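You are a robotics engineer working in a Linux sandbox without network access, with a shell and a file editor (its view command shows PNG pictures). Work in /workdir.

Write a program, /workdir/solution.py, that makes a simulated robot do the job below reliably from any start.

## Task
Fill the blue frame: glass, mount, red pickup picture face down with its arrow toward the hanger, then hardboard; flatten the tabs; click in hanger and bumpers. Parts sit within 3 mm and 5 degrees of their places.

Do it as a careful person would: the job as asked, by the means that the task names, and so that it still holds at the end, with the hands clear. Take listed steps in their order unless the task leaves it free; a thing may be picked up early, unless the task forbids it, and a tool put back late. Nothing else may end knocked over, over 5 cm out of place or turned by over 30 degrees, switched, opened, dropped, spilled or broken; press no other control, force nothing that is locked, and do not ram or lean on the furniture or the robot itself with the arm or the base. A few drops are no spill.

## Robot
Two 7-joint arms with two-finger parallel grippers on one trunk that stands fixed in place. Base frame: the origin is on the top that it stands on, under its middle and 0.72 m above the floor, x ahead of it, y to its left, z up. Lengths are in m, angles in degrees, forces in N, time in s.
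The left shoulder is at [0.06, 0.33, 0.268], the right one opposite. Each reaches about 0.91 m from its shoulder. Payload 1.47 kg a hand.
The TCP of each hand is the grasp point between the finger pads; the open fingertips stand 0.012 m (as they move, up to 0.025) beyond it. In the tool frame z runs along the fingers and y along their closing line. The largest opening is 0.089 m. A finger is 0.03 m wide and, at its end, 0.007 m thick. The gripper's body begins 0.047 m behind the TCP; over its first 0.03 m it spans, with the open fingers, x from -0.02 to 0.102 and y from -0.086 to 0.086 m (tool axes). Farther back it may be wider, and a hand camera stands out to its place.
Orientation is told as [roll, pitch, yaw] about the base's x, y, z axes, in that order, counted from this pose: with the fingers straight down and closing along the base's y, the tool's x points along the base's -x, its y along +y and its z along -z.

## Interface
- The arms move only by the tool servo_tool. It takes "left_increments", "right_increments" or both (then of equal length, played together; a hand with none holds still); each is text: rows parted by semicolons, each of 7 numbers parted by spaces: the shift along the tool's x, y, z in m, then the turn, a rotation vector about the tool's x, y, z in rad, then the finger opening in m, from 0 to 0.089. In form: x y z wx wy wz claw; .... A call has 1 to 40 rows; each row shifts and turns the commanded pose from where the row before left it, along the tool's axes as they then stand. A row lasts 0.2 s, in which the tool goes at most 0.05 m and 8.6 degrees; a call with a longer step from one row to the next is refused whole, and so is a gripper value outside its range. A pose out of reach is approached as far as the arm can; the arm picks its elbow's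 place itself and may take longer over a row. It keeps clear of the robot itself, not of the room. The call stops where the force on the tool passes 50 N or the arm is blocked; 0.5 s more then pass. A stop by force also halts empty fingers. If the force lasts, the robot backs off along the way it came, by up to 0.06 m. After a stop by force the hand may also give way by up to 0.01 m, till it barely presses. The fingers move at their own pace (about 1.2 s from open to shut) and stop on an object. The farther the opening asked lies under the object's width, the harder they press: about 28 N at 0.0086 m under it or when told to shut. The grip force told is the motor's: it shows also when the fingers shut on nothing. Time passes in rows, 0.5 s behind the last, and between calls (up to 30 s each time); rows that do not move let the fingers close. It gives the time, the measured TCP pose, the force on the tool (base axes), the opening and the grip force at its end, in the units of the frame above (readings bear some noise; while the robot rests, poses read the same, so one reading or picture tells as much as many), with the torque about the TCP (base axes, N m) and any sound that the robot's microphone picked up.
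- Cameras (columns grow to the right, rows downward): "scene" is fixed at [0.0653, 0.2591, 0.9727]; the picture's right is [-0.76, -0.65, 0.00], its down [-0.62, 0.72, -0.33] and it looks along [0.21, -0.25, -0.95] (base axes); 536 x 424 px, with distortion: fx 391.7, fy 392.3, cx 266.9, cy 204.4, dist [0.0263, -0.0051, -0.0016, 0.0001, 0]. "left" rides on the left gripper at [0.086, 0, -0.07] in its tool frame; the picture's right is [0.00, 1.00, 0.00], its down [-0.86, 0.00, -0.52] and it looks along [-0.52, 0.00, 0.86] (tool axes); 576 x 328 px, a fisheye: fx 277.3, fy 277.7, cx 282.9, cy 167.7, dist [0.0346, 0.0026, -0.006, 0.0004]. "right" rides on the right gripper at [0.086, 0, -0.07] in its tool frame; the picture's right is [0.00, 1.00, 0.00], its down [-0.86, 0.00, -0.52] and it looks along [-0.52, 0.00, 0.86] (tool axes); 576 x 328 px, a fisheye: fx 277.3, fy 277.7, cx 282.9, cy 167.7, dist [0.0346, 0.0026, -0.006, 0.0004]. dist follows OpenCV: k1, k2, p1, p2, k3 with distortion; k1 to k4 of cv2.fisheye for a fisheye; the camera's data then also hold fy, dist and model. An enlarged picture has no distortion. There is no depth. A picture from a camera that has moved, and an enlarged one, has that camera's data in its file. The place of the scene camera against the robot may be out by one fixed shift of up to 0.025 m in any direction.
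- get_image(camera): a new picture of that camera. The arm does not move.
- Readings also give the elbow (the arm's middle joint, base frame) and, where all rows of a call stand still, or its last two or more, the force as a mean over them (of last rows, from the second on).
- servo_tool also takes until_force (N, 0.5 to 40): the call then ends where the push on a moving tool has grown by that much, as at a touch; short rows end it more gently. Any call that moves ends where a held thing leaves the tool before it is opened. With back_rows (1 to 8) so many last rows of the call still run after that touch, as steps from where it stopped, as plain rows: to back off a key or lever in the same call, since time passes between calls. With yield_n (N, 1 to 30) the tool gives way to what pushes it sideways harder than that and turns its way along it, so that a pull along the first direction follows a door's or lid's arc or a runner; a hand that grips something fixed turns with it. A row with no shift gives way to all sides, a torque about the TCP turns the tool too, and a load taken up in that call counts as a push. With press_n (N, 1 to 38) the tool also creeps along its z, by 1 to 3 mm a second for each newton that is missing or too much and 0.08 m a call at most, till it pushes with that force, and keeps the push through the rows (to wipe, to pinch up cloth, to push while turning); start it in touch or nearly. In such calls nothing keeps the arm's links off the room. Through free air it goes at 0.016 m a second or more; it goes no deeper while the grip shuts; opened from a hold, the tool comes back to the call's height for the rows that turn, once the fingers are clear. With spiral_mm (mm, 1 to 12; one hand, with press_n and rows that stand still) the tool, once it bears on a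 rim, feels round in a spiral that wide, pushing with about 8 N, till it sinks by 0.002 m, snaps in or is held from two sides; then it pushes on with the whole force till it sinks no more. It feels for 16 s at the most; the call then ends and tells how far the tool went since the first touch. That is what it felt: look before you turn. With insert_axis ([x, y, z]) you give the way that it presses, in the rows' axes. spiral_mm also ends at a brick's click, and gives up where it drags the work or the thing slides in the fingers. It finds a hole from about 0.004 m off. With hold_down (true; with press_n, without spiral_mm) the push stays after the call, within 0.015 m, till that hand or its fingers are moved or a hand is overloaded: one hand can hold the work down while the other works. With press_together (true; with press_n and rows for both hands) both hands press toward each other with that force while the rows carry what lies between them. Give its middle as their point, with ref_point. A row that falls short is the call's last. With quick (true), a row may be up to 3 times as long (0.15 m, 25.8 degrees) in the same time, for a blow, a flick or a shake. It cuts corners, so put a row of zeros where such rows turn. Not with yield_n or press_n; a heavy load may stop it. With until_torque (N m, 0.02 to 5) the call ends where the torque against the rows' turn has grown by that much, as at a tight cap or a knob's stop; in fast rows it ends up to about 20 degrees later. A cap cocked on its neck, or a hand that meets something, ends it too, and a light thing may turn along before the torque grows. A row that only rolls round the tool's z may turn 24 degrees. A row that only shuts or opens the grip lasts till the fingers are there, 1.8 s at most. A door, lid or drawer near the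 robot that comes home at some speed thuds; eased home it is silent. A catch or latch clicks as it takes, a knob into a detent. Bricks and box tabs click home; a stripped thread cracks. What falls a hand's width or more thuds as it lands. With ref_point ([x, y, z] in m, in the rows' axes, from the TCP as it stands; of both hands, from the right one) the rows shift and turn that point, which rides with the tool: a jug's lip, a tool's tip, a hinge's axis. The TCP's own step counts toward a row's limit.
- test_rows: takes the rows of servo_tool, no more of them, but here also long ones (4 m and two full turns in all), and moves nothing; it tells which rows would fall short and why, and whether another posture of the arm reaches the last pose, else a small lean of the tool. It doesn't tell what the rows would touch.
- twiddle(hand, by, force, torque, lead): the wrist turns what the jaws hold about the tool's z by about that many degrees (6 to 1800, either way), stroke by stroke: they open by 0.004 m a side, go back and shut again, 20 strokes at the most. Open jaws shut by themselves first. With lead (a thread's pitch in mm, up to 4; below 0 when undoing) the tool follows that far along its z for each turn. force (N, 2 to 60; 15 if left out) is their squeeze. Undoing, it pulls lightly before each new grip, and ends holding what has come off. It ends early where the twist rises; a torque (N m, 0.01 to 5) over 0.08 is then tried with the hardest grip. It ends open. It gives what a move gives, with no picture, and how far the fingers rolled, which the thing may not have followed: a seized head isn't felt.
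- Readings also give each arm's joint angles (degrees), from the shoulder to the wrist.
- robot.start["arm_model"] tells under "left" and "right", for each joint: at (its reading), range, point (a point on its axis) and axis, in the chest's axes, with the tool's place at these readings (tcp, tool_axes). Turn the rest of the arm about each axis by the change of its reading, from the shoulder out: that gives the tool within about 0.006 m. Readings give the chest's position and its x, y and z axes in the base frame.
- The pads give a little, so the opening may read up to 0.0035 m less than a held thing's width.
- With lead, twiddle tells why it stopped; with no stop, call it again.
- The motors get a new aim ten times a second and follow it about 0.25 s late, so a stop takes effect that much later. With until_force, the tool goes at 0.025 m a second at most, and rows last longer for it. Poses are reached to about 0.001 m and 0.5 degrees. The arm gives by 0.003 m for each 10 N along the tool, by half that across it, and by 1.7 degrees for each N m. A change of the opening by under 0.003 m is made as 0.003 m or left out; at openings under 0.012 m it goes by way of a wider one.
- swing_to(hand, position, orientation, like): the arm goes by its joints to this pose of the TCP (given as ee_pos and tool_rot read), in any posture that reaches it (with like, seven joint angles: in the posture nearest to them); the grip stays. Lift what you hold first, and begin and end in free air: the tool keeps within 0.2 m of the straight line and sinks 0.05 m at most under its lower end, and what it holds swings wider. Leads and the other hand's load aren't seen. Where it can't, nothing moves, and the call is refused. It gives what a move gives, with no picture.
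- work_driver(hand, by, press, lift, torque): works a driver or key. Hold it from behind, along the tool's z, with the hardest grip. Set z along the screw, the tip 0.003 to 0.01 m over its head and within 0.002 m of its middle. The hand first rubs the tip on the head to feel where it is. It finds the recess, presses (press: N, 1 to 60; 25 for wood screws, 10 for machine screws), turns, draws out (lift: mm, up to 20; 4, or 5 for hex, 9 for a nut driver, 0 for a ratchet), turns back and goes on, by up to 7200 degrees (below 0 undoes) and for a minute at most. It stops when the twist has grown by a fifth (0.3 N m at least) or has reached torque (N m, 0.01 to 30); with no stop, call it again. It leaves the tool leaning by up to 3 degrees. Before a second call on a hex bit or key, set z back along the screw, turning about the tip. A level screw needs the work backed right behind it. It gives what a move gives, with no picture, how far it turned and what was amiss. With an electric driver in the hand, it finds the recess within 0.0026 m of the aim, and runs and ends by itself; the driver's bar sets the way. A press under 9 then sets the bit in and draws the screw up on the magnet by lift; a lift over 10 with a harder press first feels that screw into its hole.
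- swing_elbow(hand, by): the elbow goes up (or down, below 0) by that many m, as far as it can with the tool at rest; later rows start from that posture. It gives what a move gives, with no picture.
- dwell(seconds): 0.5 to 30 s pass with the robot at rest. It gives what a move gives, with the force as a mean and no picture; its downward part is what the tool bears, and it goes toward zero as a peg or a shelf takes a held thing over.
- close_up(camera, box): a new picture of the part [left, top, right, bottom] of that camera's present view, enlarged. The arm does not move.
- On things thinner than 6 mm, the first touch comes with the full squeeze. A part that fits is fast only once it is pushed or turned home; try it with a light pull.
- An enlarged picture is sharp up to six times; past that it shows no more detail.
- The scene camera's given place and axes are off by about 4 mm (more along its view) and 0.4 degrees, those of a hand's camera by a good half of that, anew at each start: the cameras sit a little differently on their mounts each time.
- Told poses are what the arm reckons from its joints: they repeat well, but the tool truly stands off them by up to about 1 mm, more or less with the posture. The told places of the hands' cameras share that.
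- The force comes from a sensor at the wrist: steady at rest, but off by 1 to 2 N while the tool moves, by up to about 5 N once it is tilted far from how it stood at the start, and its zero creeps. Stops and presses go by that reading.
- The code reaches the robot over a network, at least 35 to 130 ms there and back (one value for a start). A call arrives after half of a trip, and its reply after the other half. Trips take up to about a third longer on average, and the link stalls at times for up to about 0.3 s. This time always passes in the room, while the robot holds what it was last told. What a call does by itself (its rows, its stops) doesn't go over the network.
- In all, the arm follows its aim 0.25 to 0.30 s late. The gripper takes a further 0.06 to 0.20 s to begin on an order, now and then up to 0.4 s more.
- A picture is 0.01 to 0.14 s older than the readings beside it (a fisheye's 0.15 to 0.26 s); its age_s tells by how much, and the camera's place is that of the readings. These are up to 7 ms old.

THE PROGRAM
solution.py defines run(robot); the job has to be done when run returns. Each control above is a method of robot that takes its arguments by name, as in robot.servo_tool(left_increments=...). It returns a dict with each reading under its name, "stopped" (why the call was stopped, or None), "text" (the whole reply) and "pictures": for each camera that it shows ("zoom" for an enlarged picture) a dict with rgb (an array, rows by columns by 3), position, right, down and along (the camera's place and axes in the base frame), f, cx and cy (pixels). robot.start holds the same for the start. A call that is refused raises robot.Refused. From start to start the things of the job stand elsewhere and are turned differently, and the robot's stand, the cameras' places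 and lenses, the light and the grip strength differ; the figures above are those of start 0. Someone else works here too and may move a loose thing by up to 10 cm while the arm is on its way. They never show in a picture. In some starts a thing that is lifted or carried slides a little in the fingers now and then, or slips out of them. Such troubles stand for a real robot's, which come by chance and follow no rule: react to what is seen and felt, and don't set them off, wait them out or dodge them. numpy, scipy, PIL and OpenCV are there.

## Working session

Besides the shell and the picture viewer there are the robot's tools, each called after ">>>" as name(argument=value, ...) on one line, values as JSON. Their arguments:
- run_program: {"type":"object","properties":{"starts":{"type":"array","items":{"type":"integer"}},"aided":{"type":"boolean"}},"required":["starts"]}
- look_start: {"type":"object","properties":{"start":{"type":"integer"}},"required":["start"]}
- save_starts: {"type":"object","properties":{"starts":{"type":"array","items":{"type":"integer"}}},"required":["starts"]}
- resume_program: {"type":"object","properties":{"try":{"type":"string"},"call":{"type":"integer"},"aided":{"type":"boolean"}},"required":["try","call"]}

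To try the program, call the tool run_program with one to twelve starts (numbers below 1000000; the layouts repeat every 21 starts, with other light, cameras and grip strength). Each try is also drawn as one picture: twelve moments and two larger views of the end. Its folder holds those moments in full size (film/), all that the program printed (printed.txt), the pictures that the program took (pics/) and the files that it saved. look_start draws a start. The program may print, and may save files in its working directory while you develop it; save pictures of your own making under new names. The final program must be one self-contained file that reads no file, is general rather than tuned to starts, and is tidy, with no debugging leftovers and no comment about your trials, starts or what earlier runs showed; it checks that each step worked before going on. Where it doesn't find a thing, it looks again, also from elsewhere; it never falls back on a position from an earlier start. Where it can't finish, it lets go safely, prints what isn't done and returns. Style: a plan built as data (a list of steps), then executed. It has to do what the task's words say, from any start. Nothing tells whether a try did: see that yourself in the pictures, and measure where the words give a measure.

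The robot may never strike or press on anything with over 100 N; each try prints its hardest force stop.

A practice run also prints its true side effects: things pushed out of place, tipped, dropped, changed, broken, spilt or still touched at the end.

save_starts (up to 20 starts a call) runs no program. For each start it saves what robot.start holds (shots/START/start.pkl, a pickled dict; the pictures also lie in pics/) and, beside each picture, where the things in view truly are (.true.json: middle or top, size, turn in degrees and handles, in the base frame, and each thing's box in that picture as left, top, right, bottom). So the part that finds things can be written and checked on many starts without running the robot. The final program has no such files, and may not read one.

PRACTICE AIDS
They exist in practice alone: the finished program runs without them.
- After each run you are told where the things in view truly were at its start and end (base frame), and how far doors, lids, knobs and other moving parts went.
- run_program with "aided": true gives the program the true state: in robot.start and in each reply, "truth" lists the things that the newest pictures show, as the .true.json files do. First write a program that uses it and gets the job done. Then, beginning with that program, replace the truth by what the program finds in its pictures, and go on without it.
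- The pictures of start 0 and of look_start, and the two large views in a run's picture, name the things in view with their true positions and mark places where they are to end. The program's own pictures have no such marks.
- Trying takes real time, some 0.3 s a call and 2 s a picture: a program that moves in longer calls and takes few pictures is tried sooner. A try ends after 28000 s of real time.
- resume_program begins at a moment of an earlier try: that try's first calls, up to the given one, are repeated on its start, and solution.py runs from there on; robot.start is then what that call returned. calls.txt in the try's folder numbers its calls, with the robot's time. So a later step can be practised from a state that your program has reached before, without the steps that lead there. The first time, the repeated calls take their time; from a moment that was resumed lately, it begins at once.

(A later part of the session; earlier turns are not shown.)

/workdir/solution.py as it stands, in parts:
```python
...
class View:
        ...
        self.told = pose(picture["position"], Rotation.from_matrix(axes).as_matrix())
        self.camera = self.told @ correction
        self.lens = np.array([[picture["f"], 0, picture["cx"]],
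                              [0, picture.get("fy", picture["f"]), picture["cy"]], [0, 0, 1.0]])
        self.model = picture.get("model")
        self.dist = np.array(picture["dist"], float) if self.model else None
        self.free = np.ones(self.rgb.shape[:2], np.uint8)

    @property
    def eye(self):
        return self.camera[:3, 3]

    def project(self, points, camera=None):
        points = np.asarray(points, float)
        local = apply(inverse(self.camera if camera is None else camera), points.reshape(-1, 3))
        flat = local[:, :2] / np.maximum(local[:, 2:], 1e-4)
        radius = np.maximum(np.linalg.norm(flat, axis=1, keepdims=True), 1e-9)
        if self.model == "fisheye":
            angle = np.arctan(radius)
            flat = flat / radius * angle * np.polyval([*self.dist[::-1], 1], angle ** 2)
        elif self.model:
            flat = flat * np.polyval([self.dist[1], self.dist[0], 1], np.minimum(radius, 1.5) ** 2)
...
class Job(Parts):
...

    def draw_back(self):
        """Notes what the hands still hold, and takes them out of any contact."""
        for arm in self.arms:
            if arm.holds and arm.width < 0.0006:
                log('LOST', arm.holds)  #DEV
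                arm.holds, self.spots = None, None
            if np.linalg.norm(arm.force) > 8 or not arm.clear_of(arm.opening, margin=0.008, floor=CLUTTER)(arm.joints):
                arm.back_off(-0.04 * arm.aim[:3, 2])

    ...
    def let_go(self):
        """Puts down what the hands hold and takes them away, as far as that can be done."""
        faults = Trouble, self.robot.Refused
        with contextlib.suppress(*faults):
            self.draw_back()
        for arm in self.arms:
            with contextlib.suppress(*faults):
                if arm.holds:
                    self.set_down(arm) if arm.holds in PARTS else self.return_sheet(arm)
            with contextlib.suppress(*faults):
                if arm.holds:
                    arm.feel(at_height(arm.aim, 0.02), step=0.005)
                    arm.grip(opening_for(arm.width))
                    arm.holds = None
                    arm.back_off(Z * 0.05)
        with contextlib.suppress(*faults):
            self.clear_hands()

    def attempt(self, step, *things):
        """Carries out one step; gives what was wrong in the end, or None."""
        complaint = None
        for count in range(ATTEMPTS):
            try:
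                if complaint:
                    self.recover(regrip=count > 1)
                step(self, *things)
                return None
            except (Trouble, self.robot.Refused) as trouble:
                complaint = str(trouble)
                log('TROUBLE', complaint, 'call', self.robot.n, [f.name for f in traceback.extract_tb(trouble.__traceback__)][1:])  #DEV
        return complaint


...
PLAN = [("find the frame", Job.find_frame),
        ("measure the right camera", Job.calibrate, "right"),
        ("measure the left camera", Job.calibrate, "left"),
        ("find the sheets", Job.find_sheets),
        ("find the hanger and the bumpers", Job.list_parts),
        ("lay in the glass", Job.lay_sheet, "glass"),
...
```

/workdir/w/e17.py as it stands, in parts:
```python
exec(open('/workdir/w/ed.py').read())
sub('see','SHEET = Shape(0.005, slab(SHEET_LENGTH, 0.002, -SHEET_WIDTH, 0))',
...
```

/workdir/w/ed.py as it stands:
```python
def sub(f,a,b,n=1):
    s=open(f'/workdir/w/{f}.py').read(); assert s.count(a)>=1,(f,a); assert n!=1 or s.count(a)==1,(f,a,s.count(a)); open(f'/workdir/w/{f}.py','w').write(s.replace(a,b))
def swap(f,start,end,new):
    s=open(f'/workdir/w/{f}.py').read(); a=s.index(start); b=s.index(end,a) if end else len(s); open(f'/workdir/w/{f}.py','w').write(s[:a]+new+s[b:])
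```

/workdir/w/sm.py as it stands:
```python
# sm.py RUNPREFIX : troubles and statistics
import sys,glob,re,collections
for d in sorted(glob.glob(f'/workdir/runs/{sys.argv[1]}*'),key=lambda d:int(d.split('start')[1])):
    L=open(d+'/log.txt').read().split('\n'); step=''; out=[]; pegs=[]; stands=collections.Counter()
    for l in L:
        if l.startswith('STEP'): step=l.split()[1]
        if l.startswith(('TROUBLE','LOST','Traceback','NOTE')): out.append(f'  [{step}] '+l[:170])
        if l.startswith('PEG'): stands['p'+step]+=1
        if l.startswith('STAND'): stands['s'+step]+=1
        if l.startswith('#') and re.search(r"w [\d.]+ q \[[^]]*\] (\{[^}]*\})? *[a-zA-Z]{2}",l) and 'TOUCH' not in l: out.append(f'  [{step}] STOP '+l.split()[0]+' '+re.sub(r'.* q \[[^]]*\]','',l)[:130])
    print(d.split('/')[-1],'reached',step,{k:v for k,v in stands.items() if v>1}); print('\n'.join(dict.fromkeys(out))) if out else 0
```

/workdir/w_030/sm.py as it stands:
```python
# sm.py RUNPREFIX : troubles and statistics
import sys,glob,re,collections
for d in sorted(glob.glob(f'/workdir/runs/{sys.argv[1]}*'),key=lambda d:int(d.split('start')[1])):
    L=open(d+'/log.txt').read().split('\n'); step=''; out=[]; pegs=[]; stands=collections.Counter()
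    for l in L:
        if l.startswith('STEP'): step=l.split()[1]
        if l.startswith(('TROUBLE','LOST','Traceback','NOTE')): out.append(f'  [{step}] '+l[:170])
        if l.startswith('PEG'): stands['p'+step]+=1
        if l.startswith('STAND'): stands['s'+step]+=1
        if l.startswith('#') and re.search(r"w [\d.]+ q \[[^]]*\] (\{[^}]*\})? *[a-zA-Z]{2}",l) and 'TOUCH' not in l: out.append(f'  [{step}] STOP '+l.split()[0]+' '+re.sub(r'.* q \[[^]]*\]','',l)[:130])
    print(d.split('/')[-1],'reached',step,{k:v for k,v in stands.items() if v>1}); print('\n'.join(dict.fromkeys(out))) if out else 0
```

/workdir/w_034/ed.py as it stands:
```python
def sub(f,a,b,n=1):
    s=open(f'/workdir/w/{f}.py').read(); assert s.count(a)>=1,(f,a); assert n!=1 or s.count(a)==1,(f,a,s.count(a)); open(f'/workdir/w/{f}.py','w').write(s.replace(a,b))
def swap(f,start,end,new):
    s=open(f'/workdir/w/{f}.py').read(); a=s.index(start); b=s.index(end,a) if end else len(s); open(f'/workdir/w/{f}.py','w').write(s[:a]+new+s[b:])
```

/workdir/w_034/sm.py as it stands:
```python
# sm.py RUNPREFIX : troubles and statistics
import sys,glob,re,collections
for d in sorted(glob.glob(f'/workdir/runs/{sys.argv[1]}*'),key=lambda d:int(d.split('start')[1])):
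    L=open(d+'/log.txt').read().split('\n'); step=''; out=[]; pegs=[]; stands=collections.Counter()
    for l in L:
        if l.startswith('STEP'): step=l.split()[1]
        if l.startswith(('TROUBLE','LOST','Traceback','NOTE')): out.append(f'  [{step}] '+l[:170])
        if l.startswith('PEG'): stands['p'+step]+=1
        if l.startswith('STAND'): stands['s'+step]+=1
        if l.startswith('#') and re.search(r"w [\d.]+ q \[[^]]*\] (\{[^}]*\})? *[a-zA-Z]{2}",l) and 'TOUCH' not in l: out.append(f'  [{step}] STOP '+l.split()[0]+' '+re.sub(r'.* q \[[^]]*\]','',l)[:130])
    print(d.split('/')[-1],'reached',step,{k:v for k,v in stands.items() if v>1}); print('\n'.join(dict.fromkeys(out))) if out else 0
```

>>> run_program(starts=[142,143,126,138,163,164,166,159,147,153], aided=true)

```text
start 142: the program ran to its end; ended at 987 s after 650 calls; force stops 0; side effects: none; picture: runs/047_start142/film.png
truly, at the start (base frame, m): blue frame middle [0.295, 0.01, 0.011], turned 90.0 degrees; glass pane middle [0.332, 0.285, 0.069], turned 90.0 degrees; window mount middle [0.294, 0.285, 0.069], turned 90.0 degrees; red pickup picture middle [0.256, 0.285, 0.069], turned 90.0 degrees; small hardboard back middle [0.218, 0.285, 0.069], turned 90.0 degrees; wall bumper middle [0.385, -0.16, 0.008], turned -167.0 degrees; wall bumper middle [0.222, -0.266, 0.008], turned 142.0 degrees; wall bumper middle [0.396, 0.181, 0.008], turned 170.0 degrees; wall bumper middle [0.214, -0.203, 0.008], turned 68.0 degrees; brass hanger middle [0.421, 0.003, 0.006], turned -104.0 degrees; right steel tab middle [0.295, 0.103, 0.026], turned to 100.0 degrees (shut 0.0, open 100.0); left steel tab middle [0.295, -0.083, 0.026], turned to 100.0 degrees (shut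 0.0, open 100.0); far right steel tab middle [0.227, 0.06, 0.026], turned to 100.0 degrees (shut 0.0, open 100.0); far left steel tab middle [0.227, -0.04, 0.026], turned to 100.0 degrees (shut 0.0, open 100.0)
truly, at the end (base frame, m): blue frame middle [0.297, 0.011, 0.011], turned 90.0 degrees; glass pane middle [0.297, 0.011, 0.011], turned 90.0 degrees; window mount middle [0.296, 0.011, 0.013], turned 90.0 degrees; red pickup picture middle [0.296, 0.01, 0.014], turned 90.0 degrees; small hardboard back middle [0.296, 0.01, 0.016], turned 90.0 degrees; wall bumper middle [0.221, -0.091, 0.022], turned 77.0 degrees; wall bumper middle [0.372, 0.112, 0.022], turned 142.0 degrees; wall bumper middle [0.22, 0.111, 0.022], turned 170.0 degrees; wall bumper middle [0.373, -0.09, 0.022], turned 63.0 degrees; brass hanger middle [0.374, 0.011, 0.022], turned 90.0 degrees; scrap tray middle [0.29, -0.5, 0.013], turned 90.0 degrees; right steel tab middle [0.296, 0.095, 0.019], turned to -0.0 degrees (shut 0.0, open 100.0)
truly, parts that move: right steel tab turns from 0 (shut) to 100 (open) degrees: 100 at the start, -0 to 100 on the way, -0 at the end; left steel tab turns from 0 (shut) to 100 (open) degrees: 100 at the start, -0 to 100 on the way, -0 at the end; far right steel tab turns from 0 (shut) to 100 (open) degrees: 100 at the start, -0 to 100 on the way, -0 at the end; far left steel tab turns from 0 (shut) to 100 (open) degrees: 100 at the start, -0 to 100 on the way, -0 at the end; near right steel tab turns from 0 (shut) to 100 (open) degrees: 100 at the start, -0 to 100 on the way, -0 at the end; near left steel tab turns from 0 (shut) to 100 (open) degrees: 100 at the start, -0 to 100 on the way, -0 at the end

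start 143: the program ran to its end; ended at 1002 s after 657 calls; force stops 0; side effects: none; picture: runs/047_start143/film.png
truly, at the start (base frame, m): blue frame middle [0.295, 0.01, 0.011], turned 90.0 degrees; glass pane middle [0.332, 0.285, 0.069], turned 90.0 degrees; window mount middle [0.294, 0.285, 0.069], turned 90.0 degrees; red pickup picture middle [0.256, 0.285, 0.069], turned 90.0 degrees; small hardboard back middle [0.218, 0.285, 0.069], turned 90.0 degrees; wall bumper middle [0.213, -0.376, 0.008], turned 101.0 degrees; wall bumper middle [0.189, -0.156, 0.008], turned 7.0 degrees; wall bumper middle [0.268, -0.354, 0.008], turned 39.0 degrees; wall bumper middle [0.081, 0.001, 0.008], turned 94.0 degrees; brass hanger middle [0.12, -0.044, 0.006], turned -173.0 degrees; left steel tab middle [0.295, -0.083, 0.026], turned to 100.0 degrees (shut 0.0, open 100.0); right steel tab middle [0.295, 0.103, 0.026], turned to 100.0 degrees (shut 0.0, open 100.0); far left steel tab middle [0.227, -0.04, 0.026], turned to 100.0 degrees (shut 0.0, open 100.0); far right steel tab middle [0.227, 0.06, 0.026], turned to 100.0 degrees (shut 0.0, open 100.0)
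truly, at the end (base frame, m): blue frame middle [0.297, 0.012, 0.011], turned 90.0 degrees; glass pane middle [0.298, 0.013, 0.011], turned 90.0 degrees; window mount middle [0.296, 0.013, 0.013], turned 90.0 degrees; red pickup picture middle [0.297, 0.013, 0.014], turned 90.0 degrees; small hardboard back middle [0.296, 0.013, 0.016], turned 90.0 degrees; wall bumper middle [0.221, 0.113, 0.022], turned 102.0 degrees; wall bumper middle [0.373, 0.113, 0.022], turned 8.0 degrees; wall bumper middle [0.373, -0.089, 0.022], turned 39.0 degrees; wall bumper middle [0.221, -0.089, 0.022], turned 44.0 degrees; brass hanger middle [0.374, 0.012, 0.022], turned 90.0 degrees; scrap tray middle [0.29, -0.5, 0.013], turned 90.0 degrees; right steel tab middle [0.297, 0.096, 0.019], turned to -0.0 degrees (shut 0.0, open 100.0)
truly, parts that move: left steel tab turns from 0 (shut) to 100 (open) degrees: 100 at the start, -0 to 100 on the way, -0 at the end; right steel tab turns from 0 (shut) to 100 (open) degrees: 100 at the start, -0 to 100 on the way, -0 at the end; far left steel tab turns from 0 (shut) to 100 (open) degrees: 100 at the start, -0 to 100 on the way, -0 at the end; far right steel tab turns from 0 (shut) to 100 (open) degrees: 100 at the start, -0 to 100 on the way, -0 at the end; near left steel tab turns from 0 (shut) to 100 (open) degrees: 100 at the start, -0 to 100 on the way, -0 at the end; near right steel tab turns from 0 (shut) to 100 (open) degrees: 100 at the start, -0 to 100 on the way, -0 at the end

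start 126: the program ran to its end; ended at 931 s after 634 calls; force stops 0; side effects: none; picture: runs/047_start126/film.png
truly, at the start (base frame, m): blue frame middle [0.3, 0.075, 0.011], turned 179.0 degrees; glass pane middle [0.332, 0.285, 0.069], turned 90.0 degrees; window mount middle [0.294, 0.285, 0.069], turned 90.0 degrees; red pickup picture middle [0.256, 0.285, 0.069], turned 90.0 degrees; small hardboard back middle [0.218, 0.285, 0.069], turned 90.0 degrees; wall bumper middle [0.144, -0.129, 0.008], turned -71.0 degrees; wall bumper middle [0.31, -0.357, 0.008], turned 170.0 degrees; wall bumper middle [0.133, -0.286, 0.008], turned 4.0 degrees; wall bumper middle [0.369, -0.196, 0.008], turned 125.0 degrees; brass hanger middle [0.391, -0.161, 0.006], turned -6.0 degrees; near left steel tab middle [0.352, 0.141, 0.026], turned to 100.0 degrees (shut 0.0, open 100.0); left steel tab middle [0.393, 0.073, 0.026], turned to 100.0 degrees (shut 0.0, open 100.0); far left steel tab middle [0.348, 0.006, 0.026], turned to 100.0 degrees (shut 0.0, open 100.0); near right steel tab middle [0.252, 0.144, 0.026], turned to 100.0 degrees (shut 0.0, open 100.0); far right steel tab middle [0.248, 0.008, 0.026], turned to 100.0 degrees (shut 0.0, open 100.0); right steel tab middle [0.207, 0.077, 0.026], turned to 100.0 degrees (shut 0.0, open 100.0)
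truly, at the end (base frame, m): blue frame middle [0.302, 0.078, 0.011], turned 178.0 degrees; glass pane middle [0.302, 0.079, 0.011], turned -2.0 degrees; window mount middle [0.301, 0.078, 0.013], turned -2.0 degrees; red pickup picture middle [0.302, 0.078, 0.014], turned 178.0 degrees; small hardboard back middle [0.301, 0.078, 0.016], turned 178.0 degrees; wall bumper middle [0.204, 0.158, 0.022], turned -72.0 degrees; wall bumper middle [0.199, 0.006, 0.022], turned 169.0 degrees; wall bumper middle [0.406, 0.15, 0.022], turned 2.0 degrees; wall bumper middle [0.4, -0.002, 0.022], turned 124.0 degrees; brass hanger middle [0.305, 0.155, 0.022], turned 178.0 degrees; scrap tray middle [0.29, -0.5, 0.013], turned 90.0 degrees; near left steel tab middle [0.355, 0.135, 0.019], turned to -0.0 degrees (shut 0.0, open 100.0); near right steel tab middle [0.255, 0.139, 0.019], turned to -0.0 degrees (shut 0.0, open 100.0); left steel tab middle [0.386, 0.075, 0.019], turned to -0.0 degrees (shut 0.0, open 100.0)
truly, parts that move: near left steel tab turns from 0 (shut) to 100 (open) degrees: 100 at the start, -0 to 100 on the way, -0 at the end; left steel tab turns from 0 (shut) to 100 (open) degrees: 100 at the start, -0 to 100 on the way, -0 at the end; far left steel tab turns from 0 (shut) to 100 (open) degrees: 100 at the start, -0 to 100 on the way, -0 at the end; near right steel tab turns from 0 (shut) to 100 (open) degrees: 100 at the start, -0 to 100 on the way, -0 at the end; far right steel tab turns from 0 (shut) to 100 (open) degrees: 100 at the start, -0 to 100 on the way, -0 at the end; right steel tab turns from 0 (shut) to 100 (open) degrees: 100 at the start, -0 to 100 on the way, -0 at the end

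start 138: the program ran to its end; ended at 1034 s after 632 calls; force stops 0; side effects: none; picture: runs/047_start138/film.png
truly, at the start (base frame, m): blue frame middle [0.296, 0.083, 0.011], turned 0.0 degrees; glass pane middle [0.332, 0.285, 0.069], turned 90.0 degrees; window mount middle [0.294, 0.285, 0.069], turned 90.0 degrees; red pickup picture middle [0.256, 0.285, 0.069], turned 90.0 degrees; small hardboard back middle [0.218, 0.285, 0.069], turned 90.0 degrees; wall bumper middle [0.13, 0.026, 0.008], turned -102.0 degrees; wall bumper middle [0.308, -0.325, 0.008], turned 93.0 degrees; wall bumper middle [0.14, -0.012, 0.008], turned 52.0 degrees; wall bumper middle [0.192, -0.217, 0.008], turned 1.0 degrees; brass hanger middle [0.371, -0.173, 0.006], turned 149.0 degrees; near right steel tab middle [0.346, 0.015, 0.026], turned to 100.0 degrees (shut 0.0, open 100.0); far right steel tab middle [0.345, 0.151, 0.026], turned to 100.0 degrees (shut 0.0, open 100.0); near left steel tab middle [0.246, 0.015, 0.026], turned to 100.0 degrees (shut 0.0, open 100.0); far left steel tab middle [0.245, 0.151, 0.026], turned to 100.0 degrees (shut 0.0, open 100.0); left steel tab middle [0.203, 0.083, 0.026], turned to 100.0 degrees (shut 0.0, open 100.0)
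truly, at the end (base frame, m): blue frame middle [0.301, 0.085, 0.011], turned -1.0 degrees; glass pane middle [0.302, 0.086, 0.011], turned -1.0 degrees; window mount middle [0.3, 0.085, 0.013], turned -1.0 degrees; red pickup picture middle [0.3, 0.085, 0.014], turned -1.0 degrees; small hardboard back middle [0.3, 0.085, 0.016], turned -1.0 degrees; wall bumper middle [0.401, 0.008, 0.022], turned -118.0 degrees; wall bumper middle [0.201, 0.163, 0.022], turned 93.0 degrees; wall bumper middle [0.199, 0.011, 0.022], turned 149.0 degrees; wall bumper middle [0.403, 0.16, 0.022], turned 0.0 degrees; brass hanger middle [0.3, 0.008, 0.022], turned 179.0 degrees; scrap tray middle [0.29, -0.5, 0.013], turned 90.0 degrees; far left steel tab middle [0.252, 0.145, 0.019], turned to -0.0 degrees (shut 0.0, open 100.0); right steel tab middle [0.385, 0.084, 0.019], turned to -0.0 degrees (shut 0.0, open 100.0)
truly, parts that move: near right steel tab turns from 0 (shut) to 100 (open) degrees: 100 at the start, -0 to 100 on the way, -0 at the end; far right steel tab turns from 0 (shut) to 100 (open) degrees: 100 at the start, -0 to 100 on the way, -0 at the end; near left steel tab turns from 0 (shut) to 100 (open) degrees: 100 at the start, -0 to 100 on the way, -0 at the end; far left steel tab turns from 0 (shut) to 100 (open) degrees: 100 at the start, -0 to 100 on the way, -0 at the end; left steel tab turns from 0 (shut) to 100 (open) degrees: 100 at the start, -0 to 100 on the way, -0 at the end; right steel tab turns from 0 (shut) to 100 (open) degrees: 100 at the start, -0 to 100 on the way, -0 at the end

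start 163: the program ran to its end; ended at 928 s after 622 calls; force stops 0; side effects: none; picture: runs/047_start163/film.png
truly, at the start (base frame, m): blue frame middle [0.295, 0.01, 0.011], turned 90.0 degrees; glass pane middle [0.332, 0.285, 0.069], turned 90.0 degrees; window mount middle [0.294, 0.285, 0.069], turned 90.0 degrees; red pickup picture middle [0.256, 0.285, 0.069], turned 90.0 degrees; small hardboard back middle [0.218, 0.285, 0.069], turned 90.0 degrees; wall bumper middle [0.385, -0.16, 0.008], turned -167.0 degrees; wall bumper middle [0.222, -0.266, 0.008], turned 142.0 degrees; wall bumper middle [0.396, 0.181, 0.008], turned 170.0 degrees; wall bumper middle [0.214, -0.203, 0.008], turned 68.0 degrees; brass hanger middle [0.421, 0.003, 0.006], turned -104.0 degrees; left steel tab middle [0.295, -0.083, 0.026], turned to 100.0 degrees (shut 0.0, open 100.0); right steel tab middle [0.295, 0.103, 0.026], turned to 100.0 degrees (shut 0.0, open 100.0); far left steel tab middle [0.227, -0.04, 0.026], turned to 100.0 degrees (shut 0.0, open 100.0); far right steel tab middle [0.227, 0.06, 0.026], turned to 100.0 degrees (shut 0.0, open 100.0)
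truly, at the end (base frame, m): blue frame middle [0.297, 0.011, 0.011], turned 90.0 degrees; glass pane middle [0.297, 0.012, 0.011], turned 90.0 degrees; window mount middle [0.296, 0.012, 0.013], turned 90.0 degrees; red pickup picture middle [0.296, 0.011, 0.014], turned 90.0 degrees; small hardboard back middle [0.296, 0.012, 0.016], turned 90.0 degrees; wall bumper middle [0.222, -0.091, 0.022], turned 77.0 degrees; wall bumper middle [0.372, 0.112, 0.022], turned 142.0 degrees; wall bumper middle [0.22, 0.111, 0.022], turned 170.0 degrees; wall bumper middle [0.374, -0.09, 0.022], turned 68.0 degrees; brass hanger middle [0.374, 0.011, 0.022], turned -90.0 degrees; scrap tray middle [0.29, -0.5, 0.013], turned 90.0 degrees; right steel tab middle [0.297, 0.095, 0.019], turned to -0.0 degrees (shut 0.0, open 100.0)
truly, parts that move: left steel tab turns from 0 (shut) to 100 (open) degrees: 100 at the start, -0 to 100 on the way, -0 at the end; right steel tab turns from 0 (shut) to 100 (open) degrees: 100 at the start, -0 to 100 on the way, -0 at the end; far left steel tab turns from 0 (shut) to 100 (open) degrees: 100 at the start, -0 to 100 on the way, -0 at the end; far right steel tab turns from 0 (shut) to 100 (open) degrees: 100 at the start, -0 to 100 on the way, -0 at the end; near left steel tab turns from 0 (shut) to 100 (open) degrees: 100 at the start, -0 to 100 on the way, -0 at the end; near right steel tab turns from 0 (shut) to 100 (open) degrees: 100 at the start, -0 to 100 on the way, -0 at the end

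start 164: the program ran to its end; ended at 852 s after 577 calls; force stops 0; side effects: none; picture: runs/047_start164/film.png
truly, at the start (base frame, m): blue frame middle [0.295, 0.01, 0.011], turned 90.0 degrees; glass pane middle [0.332, 0.285, 0.069], turned 90.0 degrees; window mount middle [0.294, 0.285, 0.069], turned 90.0 degrees; red pickup picture middle [0.256, 0.285, 0.069], turned 90.0 degrees; small hardboard back middle [0.218, 0.285, 0.069], turned 90.0 degrees; wall bumper middle [0.213, -0.376, 0.008], turned 101.0 degrees; wall bumper middle [0.189, -0.156, 0.008], turned 7.0 degrees; wall bumper middle [0.268, -0.354, 0.008], turned 39.0 degrees; wall bumper middle [0.081, 0.001, 0.008], turned 94.0 degrees; brass hanger middle [0.12, -0.044, 0.006], turned -173.0 degrees; near left steel tab middle [0.363, -0.04, 0.026], turned to 100.0 degrees (shut 0.0, open 100.0); left steel tab middle [0.295, -0.083, 0.026], turned to 100.0 degrees (shut 0.0, open 100.0); far left steel tab middle [0.227, -0.04, 0.026], turned to 100.0 degrees (shut 0.0, open 100.0); right steel tab middle [0.295, 0.103, 0.026], turned to 100.0 degrees (shut 0.0, open 100.0); far right steel tab middle [0.227, 0.06, 0.026], turned to 100.0 degrees (shut 0.0, open 100.0)
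truly, at the end (base frame, m): blue frame middle [0.297, 0.012, 0.011], turned 90.0 degrees; glass pane middle [0.297, 0.013, 0.011], turned 90.0 degrees; window mount middle [0.296, 0.011, 0.013], turned 90.0 degrees; red pickup picture middle [0.297, 0.011, 0.014], turned 90.0 degrees; small hardboard back middle [0.296, 0.012, 0.016], turned 90.0 degrees; wall bumper middle [0.221, -0.089, 0.022], turned 101.0 degrees; wall bumper middle [0.221, 0.113, 0.022], turned 7.0 degrees; wall bumper middle [0.373, 0.113, 0.022], turned 39.0 degrees; wall bumper middle [0.373, -0.089, 0.022], turned 95.0 degrees; brass hanger middle [0.374, 0.012, 0.022], turned -90.0 degrees; scrap tray middle [0.29, -0.5, 0.013], turned 90.0 degrees; right steel tab middle [0.297, 0.096, 0.019], turned to -0.0 degrees (shut 0.0, open 100.0)
truly, parts that move: near left steel tab turns from 0 (shut) to 100 (open) degrees: 100 at the start, -0 to 100 on the way, -0 at the end; left steel tab turns from 0 (shut) to 100 (open) degrees: 100 at the start, -0 to 100 on the way, -0 at the end; far left steel tab turns from 0 (shut) to 100 (open) degrees: 100 at the start, -0 to 100 on the way, -0 at the end; right steel tab turns from 0 (shut) to 100 (open) degrees: 100 at the start, -0 to 100 on the way, -0 at the end; far right steel tab turns from 0 (shut) to 100 (open) degrees: 100 at the start, -0 to 100 on the way, -0 at the end; near right steel tab turns from 0 (shut) to 100 (open) degrees: 100 at the start, -0 to 100 on the way, -0 at the end

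start 166: the program ran to its end; ended at 1039 s after 649 calls; force stops 0; side effects: none; picture: runs/047_start166/film.png
truly, at the start (base frame, m): blue frame middle [0.26, 0.056, 0.011], turned 3.0 degrees; glass pane middle [0.332, 0.285, 0.069], turned 90.0 degrees; window mount middle [0.294, 0.285, 0.069], turned 90.0 degrees; red pickup picture middle [0.256, 0.285, 0.069], turned 90.0 degrees; small hardboard back middle [0.218, 0.285, 0.069], turned 90.0 degrees; wall bumper middle [0.297, -0.142, 0.008], turned 12.0 degrees; wall bumper middle [0.287, -0.337, 0.008], turned 87.0 degrees; wall bumper middle [0.413, -0.155, 0.008], turned -22.0 degrees; wall bumper middle [0.412, -0.28, 0.008], turned 132.0 degrees; brass hanger middle [0.206, -0.301, 0.006], turned 19.0 degrees; far right steel tab middle [0.306, 0.126, 0.026], turned to 100.0 degrees (shut 0.0, open 100.0); near left steel tab middle [0.213, -0.014, 0.026], turned to 100.0 degrees (shut 0.0, open 100.0); far left steel tab middle [0.207, 0.122, 0.026], turned to 100.0 degrees (shut 0.0, open 100.0); left steel tab middle [0.167, 0.052, 0.026], turned to 100.0 degrees (shut 0.0, open 100.0)
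truly, at the end (base frame, m): blue frame middle [0.262, 0.057, 0.011], turned 1.0 degrees; glass pane middle [0.263, 0.058, 0.011], turned 1.0 degrees; window mount middle [0.262, 0.057, 0.013], turned 1.0 degrees; red pickup picture middle [0.262, 0.056, 0.014], turned 1.0 degrees; small hardboard back middle [0.261, 0.056, 0.016], turned 1.0 degrees; wall bumper middle [0.365, -0.017, 0.022], turned 111.0 degrees; wall bumper middle [0.163, -0.021, 0.022], turned 88.0 degrees; wall bumper middle [0.362, 0.135, 0.022], turned -20.0 degrees; wall bumper middle [0.16, 0.131, 0.022], turned 135.0 degrees; brass hanger middle [0.264, -0.02, 0.022], turned 1.0 degrees; scrap tray middle [0.29, -0.5, 0.013], turned 90.0 degrees
truly, parts that move: far right steel tab turns from 0 (shut) to 100 (open) degrees: 100 at the start, -0 to 100 on the way, -0 at the end; near left steel tab turns from 0 (shut) to 100 (open) degrees: 100 at the start, -0 to 100 on the way, -0 at the end; far left steel tab turns from 0 (shut) to 100 (open) degrees: 100 at the start, -0 to 100 on the way, -0 at the end; left steel tab turns from 0 (shut) to 100 (open) degrees: 100 at the start, -0 to 100 on the way, -0 at the end; near right steel tab turns from 0 (shut) to 100 (open) degrees: 100 at the start, -0 to 100 on the way, -0 at the end; right steel tab turns from 0 (shut) to 100 (open) degrees: 100 at the start, -0 to 100 on the way, -0 at the end

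start 159: the program ran to its end; ended at 872 s after 568 calls; force stops 0; side effects: none; picture: runs/047_start159/film.png
truly, at the start (base frame, m): blue frame middle [0.295, 0.083, 0.011], turned 0.0 degrees; glass pane middle [0.332, 0.285, 0.069], turned 90.0 degrees; window mount middle [0.294, 0.285, 0.069], turned 90.0 degrees; red pickup picture middle [0.256, 0.285, 0.069], turned 90.0 degrees; small hardboard back middle [0.218, 0.285, 0.069], turned 90.0 degrees; wall bumper middle [0.13, 0.026, 0.008], turned -102.0 degrees; wall bumper middle [0.308, -0.325, 0.008], turned 93.0 degrees; wall bumper middle [0.14, -0.012, 0.008], turned 52.0 degrees; wall bumper middle [0.192, -0.217, 0.008], turned 1.0 degrees; brass hanger middle [0.372, -0.173, 0.006], turned 149.0 degrees; far right steel tab middle [0.345, 0.151, 0.026], turned to 100.0 degrees (shut 0.0, open 100.0); far left steel tab middle [0.245, 0.151, 0.026], turned to 100.0 degrees (shut 0.0, open 100.0); left steel tab middle [0.203, 0.083, 0.026], turned to 100.0 degrees (shut 0.0, open 100.0); near left steel tab middle [0.246, 0.015, 0.026], turned to 100.0 degrees (shut 0.0, open 100.0)
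truly, at the end (base frame, m): blue frame middle [0.3, 0.087, 0.011], turned 0.0 degrees; glass pane middle [0.3, 0.087, 0.011], turned 0.0 degrees; window mount middle [0.3, 0.088, 0.013], turned 0.0 degrees; red pickup picture middle [0.299, 0.088, 0.014], turned 0.0 degrees; small hardboard back middle [0.299, 0.086, 0.016], turned 0.0 degrees; wall bumper middle [0.401, 0.01, 0.022], turned -117.0 degrees; wall bumper middle [0.2, 0.163, 0.022], turned 93.0 degrees; wall bumper middle [0.199, 0.011, 0.022], turned 52.0 degrees; wall bumper middle [0.402, 0.162, 0.022], turned 1.0 degrees; brass hanger middle [0.3, 0.01, 0.022], turned 180.0 degrees; scrap tray middle [0.29, -0.5, 0.013], turned 90.0 degrees; far right steel tab middle [0.351, 0.145, 0.019], turned to -0.0 degrees (shut 0.0, open 100.0); far left steel tab middle [0.251, 0.146, 0.019], turned to -0.0 degrees (shut 0.0, open 100.0); right steel tab middle [0.384, 0.086, 0.019], turned to -0.0 degrees (shut 0.0, open 100.0)
truly, parts that move: far right steel tab turns from 0 (shut) to 100 (open) degrees: 100 at the start, -0 to 100 on the way, -0 at the end; far left steel tab turns from 0 (shut) to 100 (open) degrees: 100 at the start, -0 to 100 on the way, -0 at the end; left steel tab turns from 0 (shut) to 100 (open) degrees: 100 at the start, -0 to 100 on the way, -0 at the end; near left steel tab turns from 0 (shut) to 100 (open) degrees: 100 at the start, -0 to 100 on the way, -0 at the end; near right steel tab turns from 0 (shut) to 100 (open) degrees: 100 at the start, -0 to 100 on the way, -0 at the end; right steel tab turns from 0 (shut) to 100 (open) degrees: 100 at the start, -0 to 100 on the way, -0 at the end

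start 147: the program ran to its end; ended at 988 s after 669 calls; force stops 0; side effects: none; picture: runs/047_start147/film.png
truly, at the start (base frame, m): blue frame middle [0.3, 0.075, 0.011], turned 179.0 degrees; glass pane middle [0.332, 0.285, 0.069], turned 90.0 degrees; window mount middle [0.294, 0.285, 0.069], turned 90.0 degrees; red pickup picture middle [0.256, 0.285, 0.069], turned 90.0 degrees; small hardboard back middle [0.218, 0.285, 0.069], turned 90.0 degrees; wall bumper middle [0.144, -0.129, 0.008], turned -71.0 degrees; wall bumper middle [0.31, -0.356, 0.008], turned 170.0 degrees; wall bumper middle [0.133, -0.286, 0.008], turned 4.0 degrees; wall bumper middle [0.369, -0.196, 0.008], turned 125.0 degrees; brass hanger middle [0.391, -0.16, 0.006], turned -6.0 degrees; far left steel tab middle [0.348, 0.006, 0.026], turned to 100.0 degrees (shut 0.0, open 100.0); near left steel tab middle [0.352, 0.142, 0.026], turned to 100.0 degrees (shut 0.0, open 100.0); far right steel tab middle [0.248, 0.009, 0.026], turned to 100.0 degrees (shut 0.0, open 100.0); near right steel tab middle [0.252, 0.144, 0.026], turned to 100.0 degrees (shut 0.0, open 100.0); right steel tab middle [0.207, 0.077, 0.026], turned to 100.0 degrees (shut 0.0, open 100.0)
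truly, at the end (base frame, m): blue frame middle [0.303, 0.077, 0.011], turned 178.0 degrees; glass pane middle [0.304, 0.077, 0.011], turned -2.0 degrees; window mount middle [0.302, 0.078, 0.013], turned 178.0 degrees; red pickup picture middle [0.303, 0.078, 0.014], turned 178.0 degrees; small hardboard back middle [0.303, 0.077, 0.016], turned 178.0 degrees; wall bumper middle [0.205, 0.157, 0.022], turned -73.0 degrees; wall bumper middle [0.199, 0.005, 0.022], turned 168.0 degrees; wall bumper middle [0.407, 0.149, 0.022], turned 2.0 degrees; wall bumper middle [0.401, -0.003, 0.022], turned 124.0 degrees; brass hanger middle [0.306, 0.154, 0.022], turned 178.0 degrees; scrap tray middle [0.29, -0.5, 0.013], turned 90.0 degrees; near left steel tab middle [0.356, 0.134, 0.019], turned to -0.0 degrees (shut 0.0, open 100.0); near right steel tab middle [0.256, 0.138, 0.019], turned to -0.0 degrees (shut 0.0, open 100.0); left steel tab middle [0.387, 0.073, 0.019], turned to -0.0 degrees (shut 0.0, open 100.0)
truly, parts that move: far left steel tab turns from 0 (shut) to 100 (open) degrees: 100 at the start, -0 to 100 on the way, -0 at the end; near left steel tab turns from 0 (shut) to 100 (open) degrees: 100 at the start, -0 to 100 on the way, -0 at the end; far right steel tab turns from 0 (shut) to 100 (open) degrees: 100 at the start, -0 to 100 on the way, -0 at the end; near right steel tab turns from 0 (shut) to 100 (open) degrees: 100 at the start, -0 to 100 on the way, -0 at the end; right steel tab turns from 0 (shut) to 100 (open) degrees: 100 at the start, -0 to 100 on the way, -0 at the end; left steel tab turns from 0 (shut) to 100 (open) degrees: 100 at the start, -0 to 100 on the way, -0 at the end

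start 153: the program ran to its end; ended at 866 s after 556 calls; force stops 0; side effects: none; picture: runs/047_start153/film.png
truly, at the start (base frame, m): blue frame middle [0.295, 0.01, 0.011], turned 90.0 degrees; glass pane middle [0.332, 0.285, 0.069], turned 90.0 degrees; window mount middle [0.294, 0.285, 0.069], turned 90.0 degrees; red pickup picture middle [0.256, 0.285, 0.069], turned 90.0 degrees; small hardboard back middle [0.218, 0.285, 0.069], turned 90.0 degrees; wall bumper middle [0.166, -0.153, 0.008], turned -147.0 degrees; wall bumper middle [0.433, -0.025, 0.008], turned 64.0 degrees; wall bumper middle [0.336, -0.334, 0.008], turned 132.0 degrees; wall bumper middle [0.157, -0.104, 0.008], turned 4.0 degrees; brass hanger middle [0.131, 0.0, 0.006], turned -109.0 degrees; near left steel tab middle [0.363, -0.04, 0.026], turned to 100.0 degrees (shut 0.0, open 100.0); near right steel tab middle [0.363, 0.06, 0.026], turned to 100.0 degrees (shut 0.0, open 100.0); right steel tab middle [0.295, 0.103, 0.026], turned to 100.0 degrees (shut 0.0, open 100.0); left steel tab middle [0.295, -0.083, 0.026], turned to 100.0 degrees (shut 0.0, open 100.0); far right steel tab middle [0.227, 0.06, 0.026], turned to 100.0 degrees (shut 0.0, open 100.0); far left steel tab middle [0.227, -0.04, 0.026], turned to 100.0 degrees (shut 0.0, open 100.0)
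truly, at the end (base frame, m): blue frame middle [0.297, 0.012, 0.011], turned 90.0 degrees; glass pane middle [0.298, 0.013, 0.011], turned 90.0 degrees; window mount middle [0.297, 0.012, 0.013], turned 90.0 degrees; red pickup picture middle [0.297, 0.012, 0.014], turned 90.0 degrees; small hardboard back middle [0.297, 0.012, 0.016], turned 90.0 degrees; wall bumper middle [0.374, 0.112, 0.022], turned -148.0 degrees; wall bumper middle [0.221, -0.089, 0.022], turned 63.0 degrees; wall bumper middle [0.222, 0.113, 0.022], turned 131.0 degrees; wall bumper middle [0.373, -0.09, 0.022], turned 4.0 degrees; brass hanger middle [0.374, 0.011, 0.022], turned 90.0 degrees; scrap tray middle [0.29, -0.5, 0.013], turned 90.0 degrees; right steel tab middle [0.298, 0.096, 0.019], turned to -0.0 degrees (shut 0.0, open 100.0)
truly, parts that move: near left steel tab turns from 0 (shut) to 100 (open) degrees: 100 at the start, -0 to 100 on the way, -0 at the end; near right steel tab turns from 0 (shut) to 100 (open) degrees: 100 at the start, -0 to 100 on the way, -0 at the end; right steel tab turns from 0 (shut) to 100 (open) degrees: 100 at the start, -0 to 100 on the way, -0 at the end; left steel tab turns from 0 (shut) to 100 (open) degrees: 100 at the start, -0 to 100 on the way, -0 at the end; far right steel tab turns from 0 (shut) to 100 (open) degrees: 100 at the start, -0 to 100 on the way, -0 at the end; far left steel tab turns from 0 (shut) to 100 (open) degrees: 100 at the start, -0 to 100 on the way, -0 at the end
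```

```bash
cd /workdir && python w/sm.py 047 && grep -h "^TAB " runs/047*/log.txt | awk '{print $6,$7}' | sort | uniq -c | sort -k2,2n -k3,3n | awk '{printf "%s:%s(%s) ",$2,$3,$1}'; echo; grep -h "^PRESS" runs/047*/log.txt | awk '$NF>0{print $2}' | sort | uniq -c
```

```text
047_start126 reached 16 {}
047_start138 reached 16 {}
  [12] TROUBLE the bumper is no longer there call 387 ['click_in', 'fetch_part', 'pick_part', 'with_either_arm', '<lambda>', 'take', 'require']
047_start142 reached 16 {}
047_start143 reached 16 {}
  [12] STOP #413   stopped in row 4 (left hand): the held thing left the tool; the commanded pose is now the measured one 
  [12] TROUBLE the left hand did not get through: stopped in row 4 (left hand): the held thing left the tool; the commanded pose is now the measured one call 413 ['click_in', 'f
  [12] LOST bumper
047_start147 reached 16 {}
047_start153 reached 16 {'p11': 3}
047_start159 reached 16 {'s6': 2, 's9': 2}
047_start163 reached 16 {}
047_start164 reached 16 {}
047_start166 reached 16 {}
  [1] TROUBLE the views of the frame do not agree call 17 ['calibrate', 'require']
  [12] TROUBLE the fingers did not close on the bumper call 440 ['click_in', 'fetch_part', 'pick_part', 'with_either_arm', '<lambda>', 'take']
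30:-1.0(3) 30:-0.7(2) 30:-0.5(4) 30:-0.4(3) 30:-0.3(5) 30:-0.2(17) 30:-0.1(10) 30:-0.0(1) 30:0.0(5) 30:0.1(4) 30:0.5(1) 30:0.6(2) 30:0.8(1) 30:1.0(2) 42:0.8(1) 
     44 25
      6 35
```

```bash
cd /workdir && grep -h "^CAL" runs/047_start166/log.txt runs/046_start126/log.txt | cut -c1-170; grep -n "TROUBLE the fingers did not" -B14 -A8 runs/047_start166/log.txt | cut -c1-190; grep -h "^CAL" runs/04[2367]*/log.txt | python -c "
import sys,re,numpy as np
A=[]
for l in sys.stdin:
    b=re.findall(r'\[([^]]*)\]',l); A.append([float(x) for x in b[1].split()])
A=np.array(A); print(len(A),A.std(0).round(2),np.abs(A).max(0))"
```

```text
CAL right [ 259.7    55.95   19.94    0.03    0.02 -177.38] [-2.5   0.6  -1.    0.14  0.01  0.04] False [6, 5, 6, 6, 6]
CAL right [ 259.71   56.1    19.92   -0.01    0.01 -177.27] [-2.8   0.41 -1.    0.1   0.06  0.01] True [6, 5, 6, 6, 6]
CAL left [ 259.59   56.09   20.08    0.04    0.14 -177.16] [ 1.09 -2.92 -4.17  0.12 -0.23  0.09] True [6, 5, 6, 6, 6]
CAL right [300.18  74.88  19.93   0.07  -0.    -1.44] [-0.19  1.85  1.83  0.06  0.11  0.18] True [6, 5, 6, 6, 6]
CAL left [300.18  75.01  20.1   -0.04  -0.06  -1.66] [-0.51 -2.47  3.06 -0.13  0.01  0.27] False [6, 5, 6, 6, 6]
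CAL left [300.1   75.04  19.99   0.07  -0.04  -1.52] [-0.11 -2.62  3.17 -0.15 -0.08  0.19] True [6, 5, 6, 6, 6]
471-#430 701 sw r [ 303.1 -158.4  111.8] [  0 -15 105] F [ 1.1 -0.1 -1.1] w 88.0 q [ 27 -26   1 164  23  41  85]   
472-#431 pic right [230, 71, 344, 186] click in the bumper 1
473-#432 707 sw r [ 309.8 -145.8  112.8] [  0   0 -15] F [ 1.  -0.2 -1. ] w 88.0 q [  38  -20   -2  158   -1   42 -128]   
474-#433 pic right [230, 72, 344, 186] click in the bumper 1
475-FOUND bumper 0 [ 297.42 -141.59    5.57] 0 {0: 37, 52: 14, 90: 12, 180: 28}
476-#434 711 se r [ 309.8 -145.8  112.7] [  0   0 -15] F [ 1.3  0.  -1.2] w 28.1 q [  38  -20   -2  158   -1   42 -128]   
477-#435 712 sw r [ 297.5 -141.7   77.2] [0 0 0] F [ 1.4  0.3 -0.9] w 28.1 q [  39  -16    0  162    0   34 -141]   
478-#437 pic right [223, 102, 353, 233] click in the bumper 1
479-HOVER right bumper 35 [-0.01  0.37  0.    0.    0.    0.  ]
480-#438 716 se r [ 297.8 -141.9   32.5] [0 0 0] F [ 1.1  0.2 -0.8] w 28.1 q [  39   -6    0  163    0   23 -141] {'until_force': 3.0}  
481-DOWN [-0.39 -0.68 -0.2   0.2   0.    0.2 ]
482-#439 718 se r [ 297.7 -141.9   32.4] [0 0 0] F [ 1.1  0.3 -0.9] w 0.0 q [  39   -6    0  163    0   23 -141]   
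483-WIDTH 0.0
484-#440 719 se r [ 297.7 -141.9   32.4] [0 0 0] F [ 1.1  0.3 -0.6] w 28.1 q [  39   -6    0  163    0   23 -141]   
485:TROUBLE the fingers did not close on the bumper call 440 ['click_in', 'fetch_part', 'pick_part', 'with_either_arm', '<lambda>', 'take']
486-#441 721 se r [ 297.5 -141.6   73. ] [0 0 0] F [ 1.1  0.2 -1. ] w 28.1 q [  39  -15    0  162    0   33 -141]   
487-#442 724 sw r [ 430.2 -379.4  330.1] [  0   0 180] F [ 1.2 -0.2 -1.1] w 28.1 q [ -6 -21  -1 121   0  80  -7]   
488-#443 727 sw l [220.6  55.4 224.3] [   0   20 -180] F [-0.1 -0.8  1. ] w 58.4 q [ 68 -36   3 153 -20  59  81]   
489-#444 pic left [142, 0, 425, 283] click in the bumper 1
490-#445 731 sw l [270.1 246.7 324.6] [ 0 10 90] F [ 0.  -1.7  0.1] w 58.4 q [ 12 -53   0 143  10  88 -79]   
491-#446 pic left [135, 0, 431, 296] click in the bumper 1
492-#447 734 sw l [293.  270.  324.8] [  0  10 180] F [-0.3 -0.7  0.6] w 58.4 q [ 16 -57   0 146  -2  81  17]   
493-#448 pic left [135, 0, 431, 296] click in the bumper 1
86 [1.53 1.61 2.74 0.14 0.12 0.14] [4.09 3.56 6.83 0.38 0.32 0.36]
```

```bash
cd /workdir && cat > w/e18.py <<'E'
exec(open('/workdir/w/ed.py').read())
sub('final','''    def draw_back(self):''','''    @property
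    def faults(self):
        """What ends a step: its own checks, a refused call, or a picture that cannot be made sense of."""
        return Trouble, self.robot.Refused, ValueError, cv2.error

    def draw_back(self):''')
sub('final','        faults = Trouble, self.robot.Refused\n','')
sub('final','suppress(*faults)','suppress(*self.faults)',0)
sub('final','except (Trouble, self.robot.Refused) as trouble','except self.faults as trouble')
E
python w/e18.py && cat > w/head.txt <<'E'
"""Fills the blue picture frame: glass, mount, picture and hardboard, then tabs, hanger and bumpers.

The hands' cameras are first measured against the frame's holes. Each sheet is drawn from the rack, stood against
one wall of the recess and let down on a finger. One hand then holds the frame while the other folds the tabs, and
the small parts are set into their holes and pressed till they click. PLAN, at the end, lists the steps; each
checks its own result and is tried again where that fails. Lengths are in m, angles in degrees, forces in N.
"""
E
cat > w/make.py <<'E'
# final build
import ast,re,collections
src=open('/workdir/w/head.txt').read()+''.join(open(f'/workdir/w/{f}.py').read() for f in ('core','see','arm','job','parts','final','main_final'))
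src='\n'.join(l for l in src.split('\n') if not l.rstrip().endswith('#DEV'))
open('/workdir/solution.py','w').write(src); tree=ast.parse(src)
words=collections.Counter(re.findall(r'[A-Za-z_]\w*',src))
for n in ast.walk(tree):
    names=[n.name] if isinstance(n,(ast.FunctionDef,ast.ClassDef)) else [n.id] if isinstance(n,ast.Name) and isinstance(n.ctx,ast.Store) else [a.asname or a.name for a in n.names] if isinstance(n,(ast.Import,ast.ImportFrom)) else [n.attr] if isinstance(n,ast.Attribute) and isinstance(n.ctx,ast.Store) else []
    for x in names:
        if words[x]<2 and x!='_': print('unused',x)
    if isinstance(n,ast.FunctionDef):
        st={m.id for m in ast.walk(n) if isinstance(m,ast.Name) and isinstance(m.ctx,ast.Store)}|{a.arg for a in n.args.args}
        ld={m.id for m in ast.walk(n) if isinstance(m,ast.Name) and isinstance(m.ctx,ast.Load)}
        if st-ld-{'_','self'}: print('unused local',n.name,st-ld-{'_','self'})
for w in('log','six','traceback','truth','say','pickle','open','DEV'):
    for l in src.split('\n'):
        if re.search(r'(?<![\w.])'+w+r'[(.]|\.'+w+r'\b(?<!np\.log)',l) and 'np.log' not in l: print('?',l.strip()[:100])
L=src.split('\n'); print(len(L),'lines, longest',max(map(len,L)),'over 130:',sum(len(l)>130 for l in L))
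E
python w/make.py; python -c "
from PIL import Image
im=Image.open('/workdir/runs/047_start159/film.png'); print(im.size)"
```

```text
unused local run {'name'}
unused local fetch_sheet {'edge'}
1758 lines, longest 143 over 130: 18
(1280, 1000)
```

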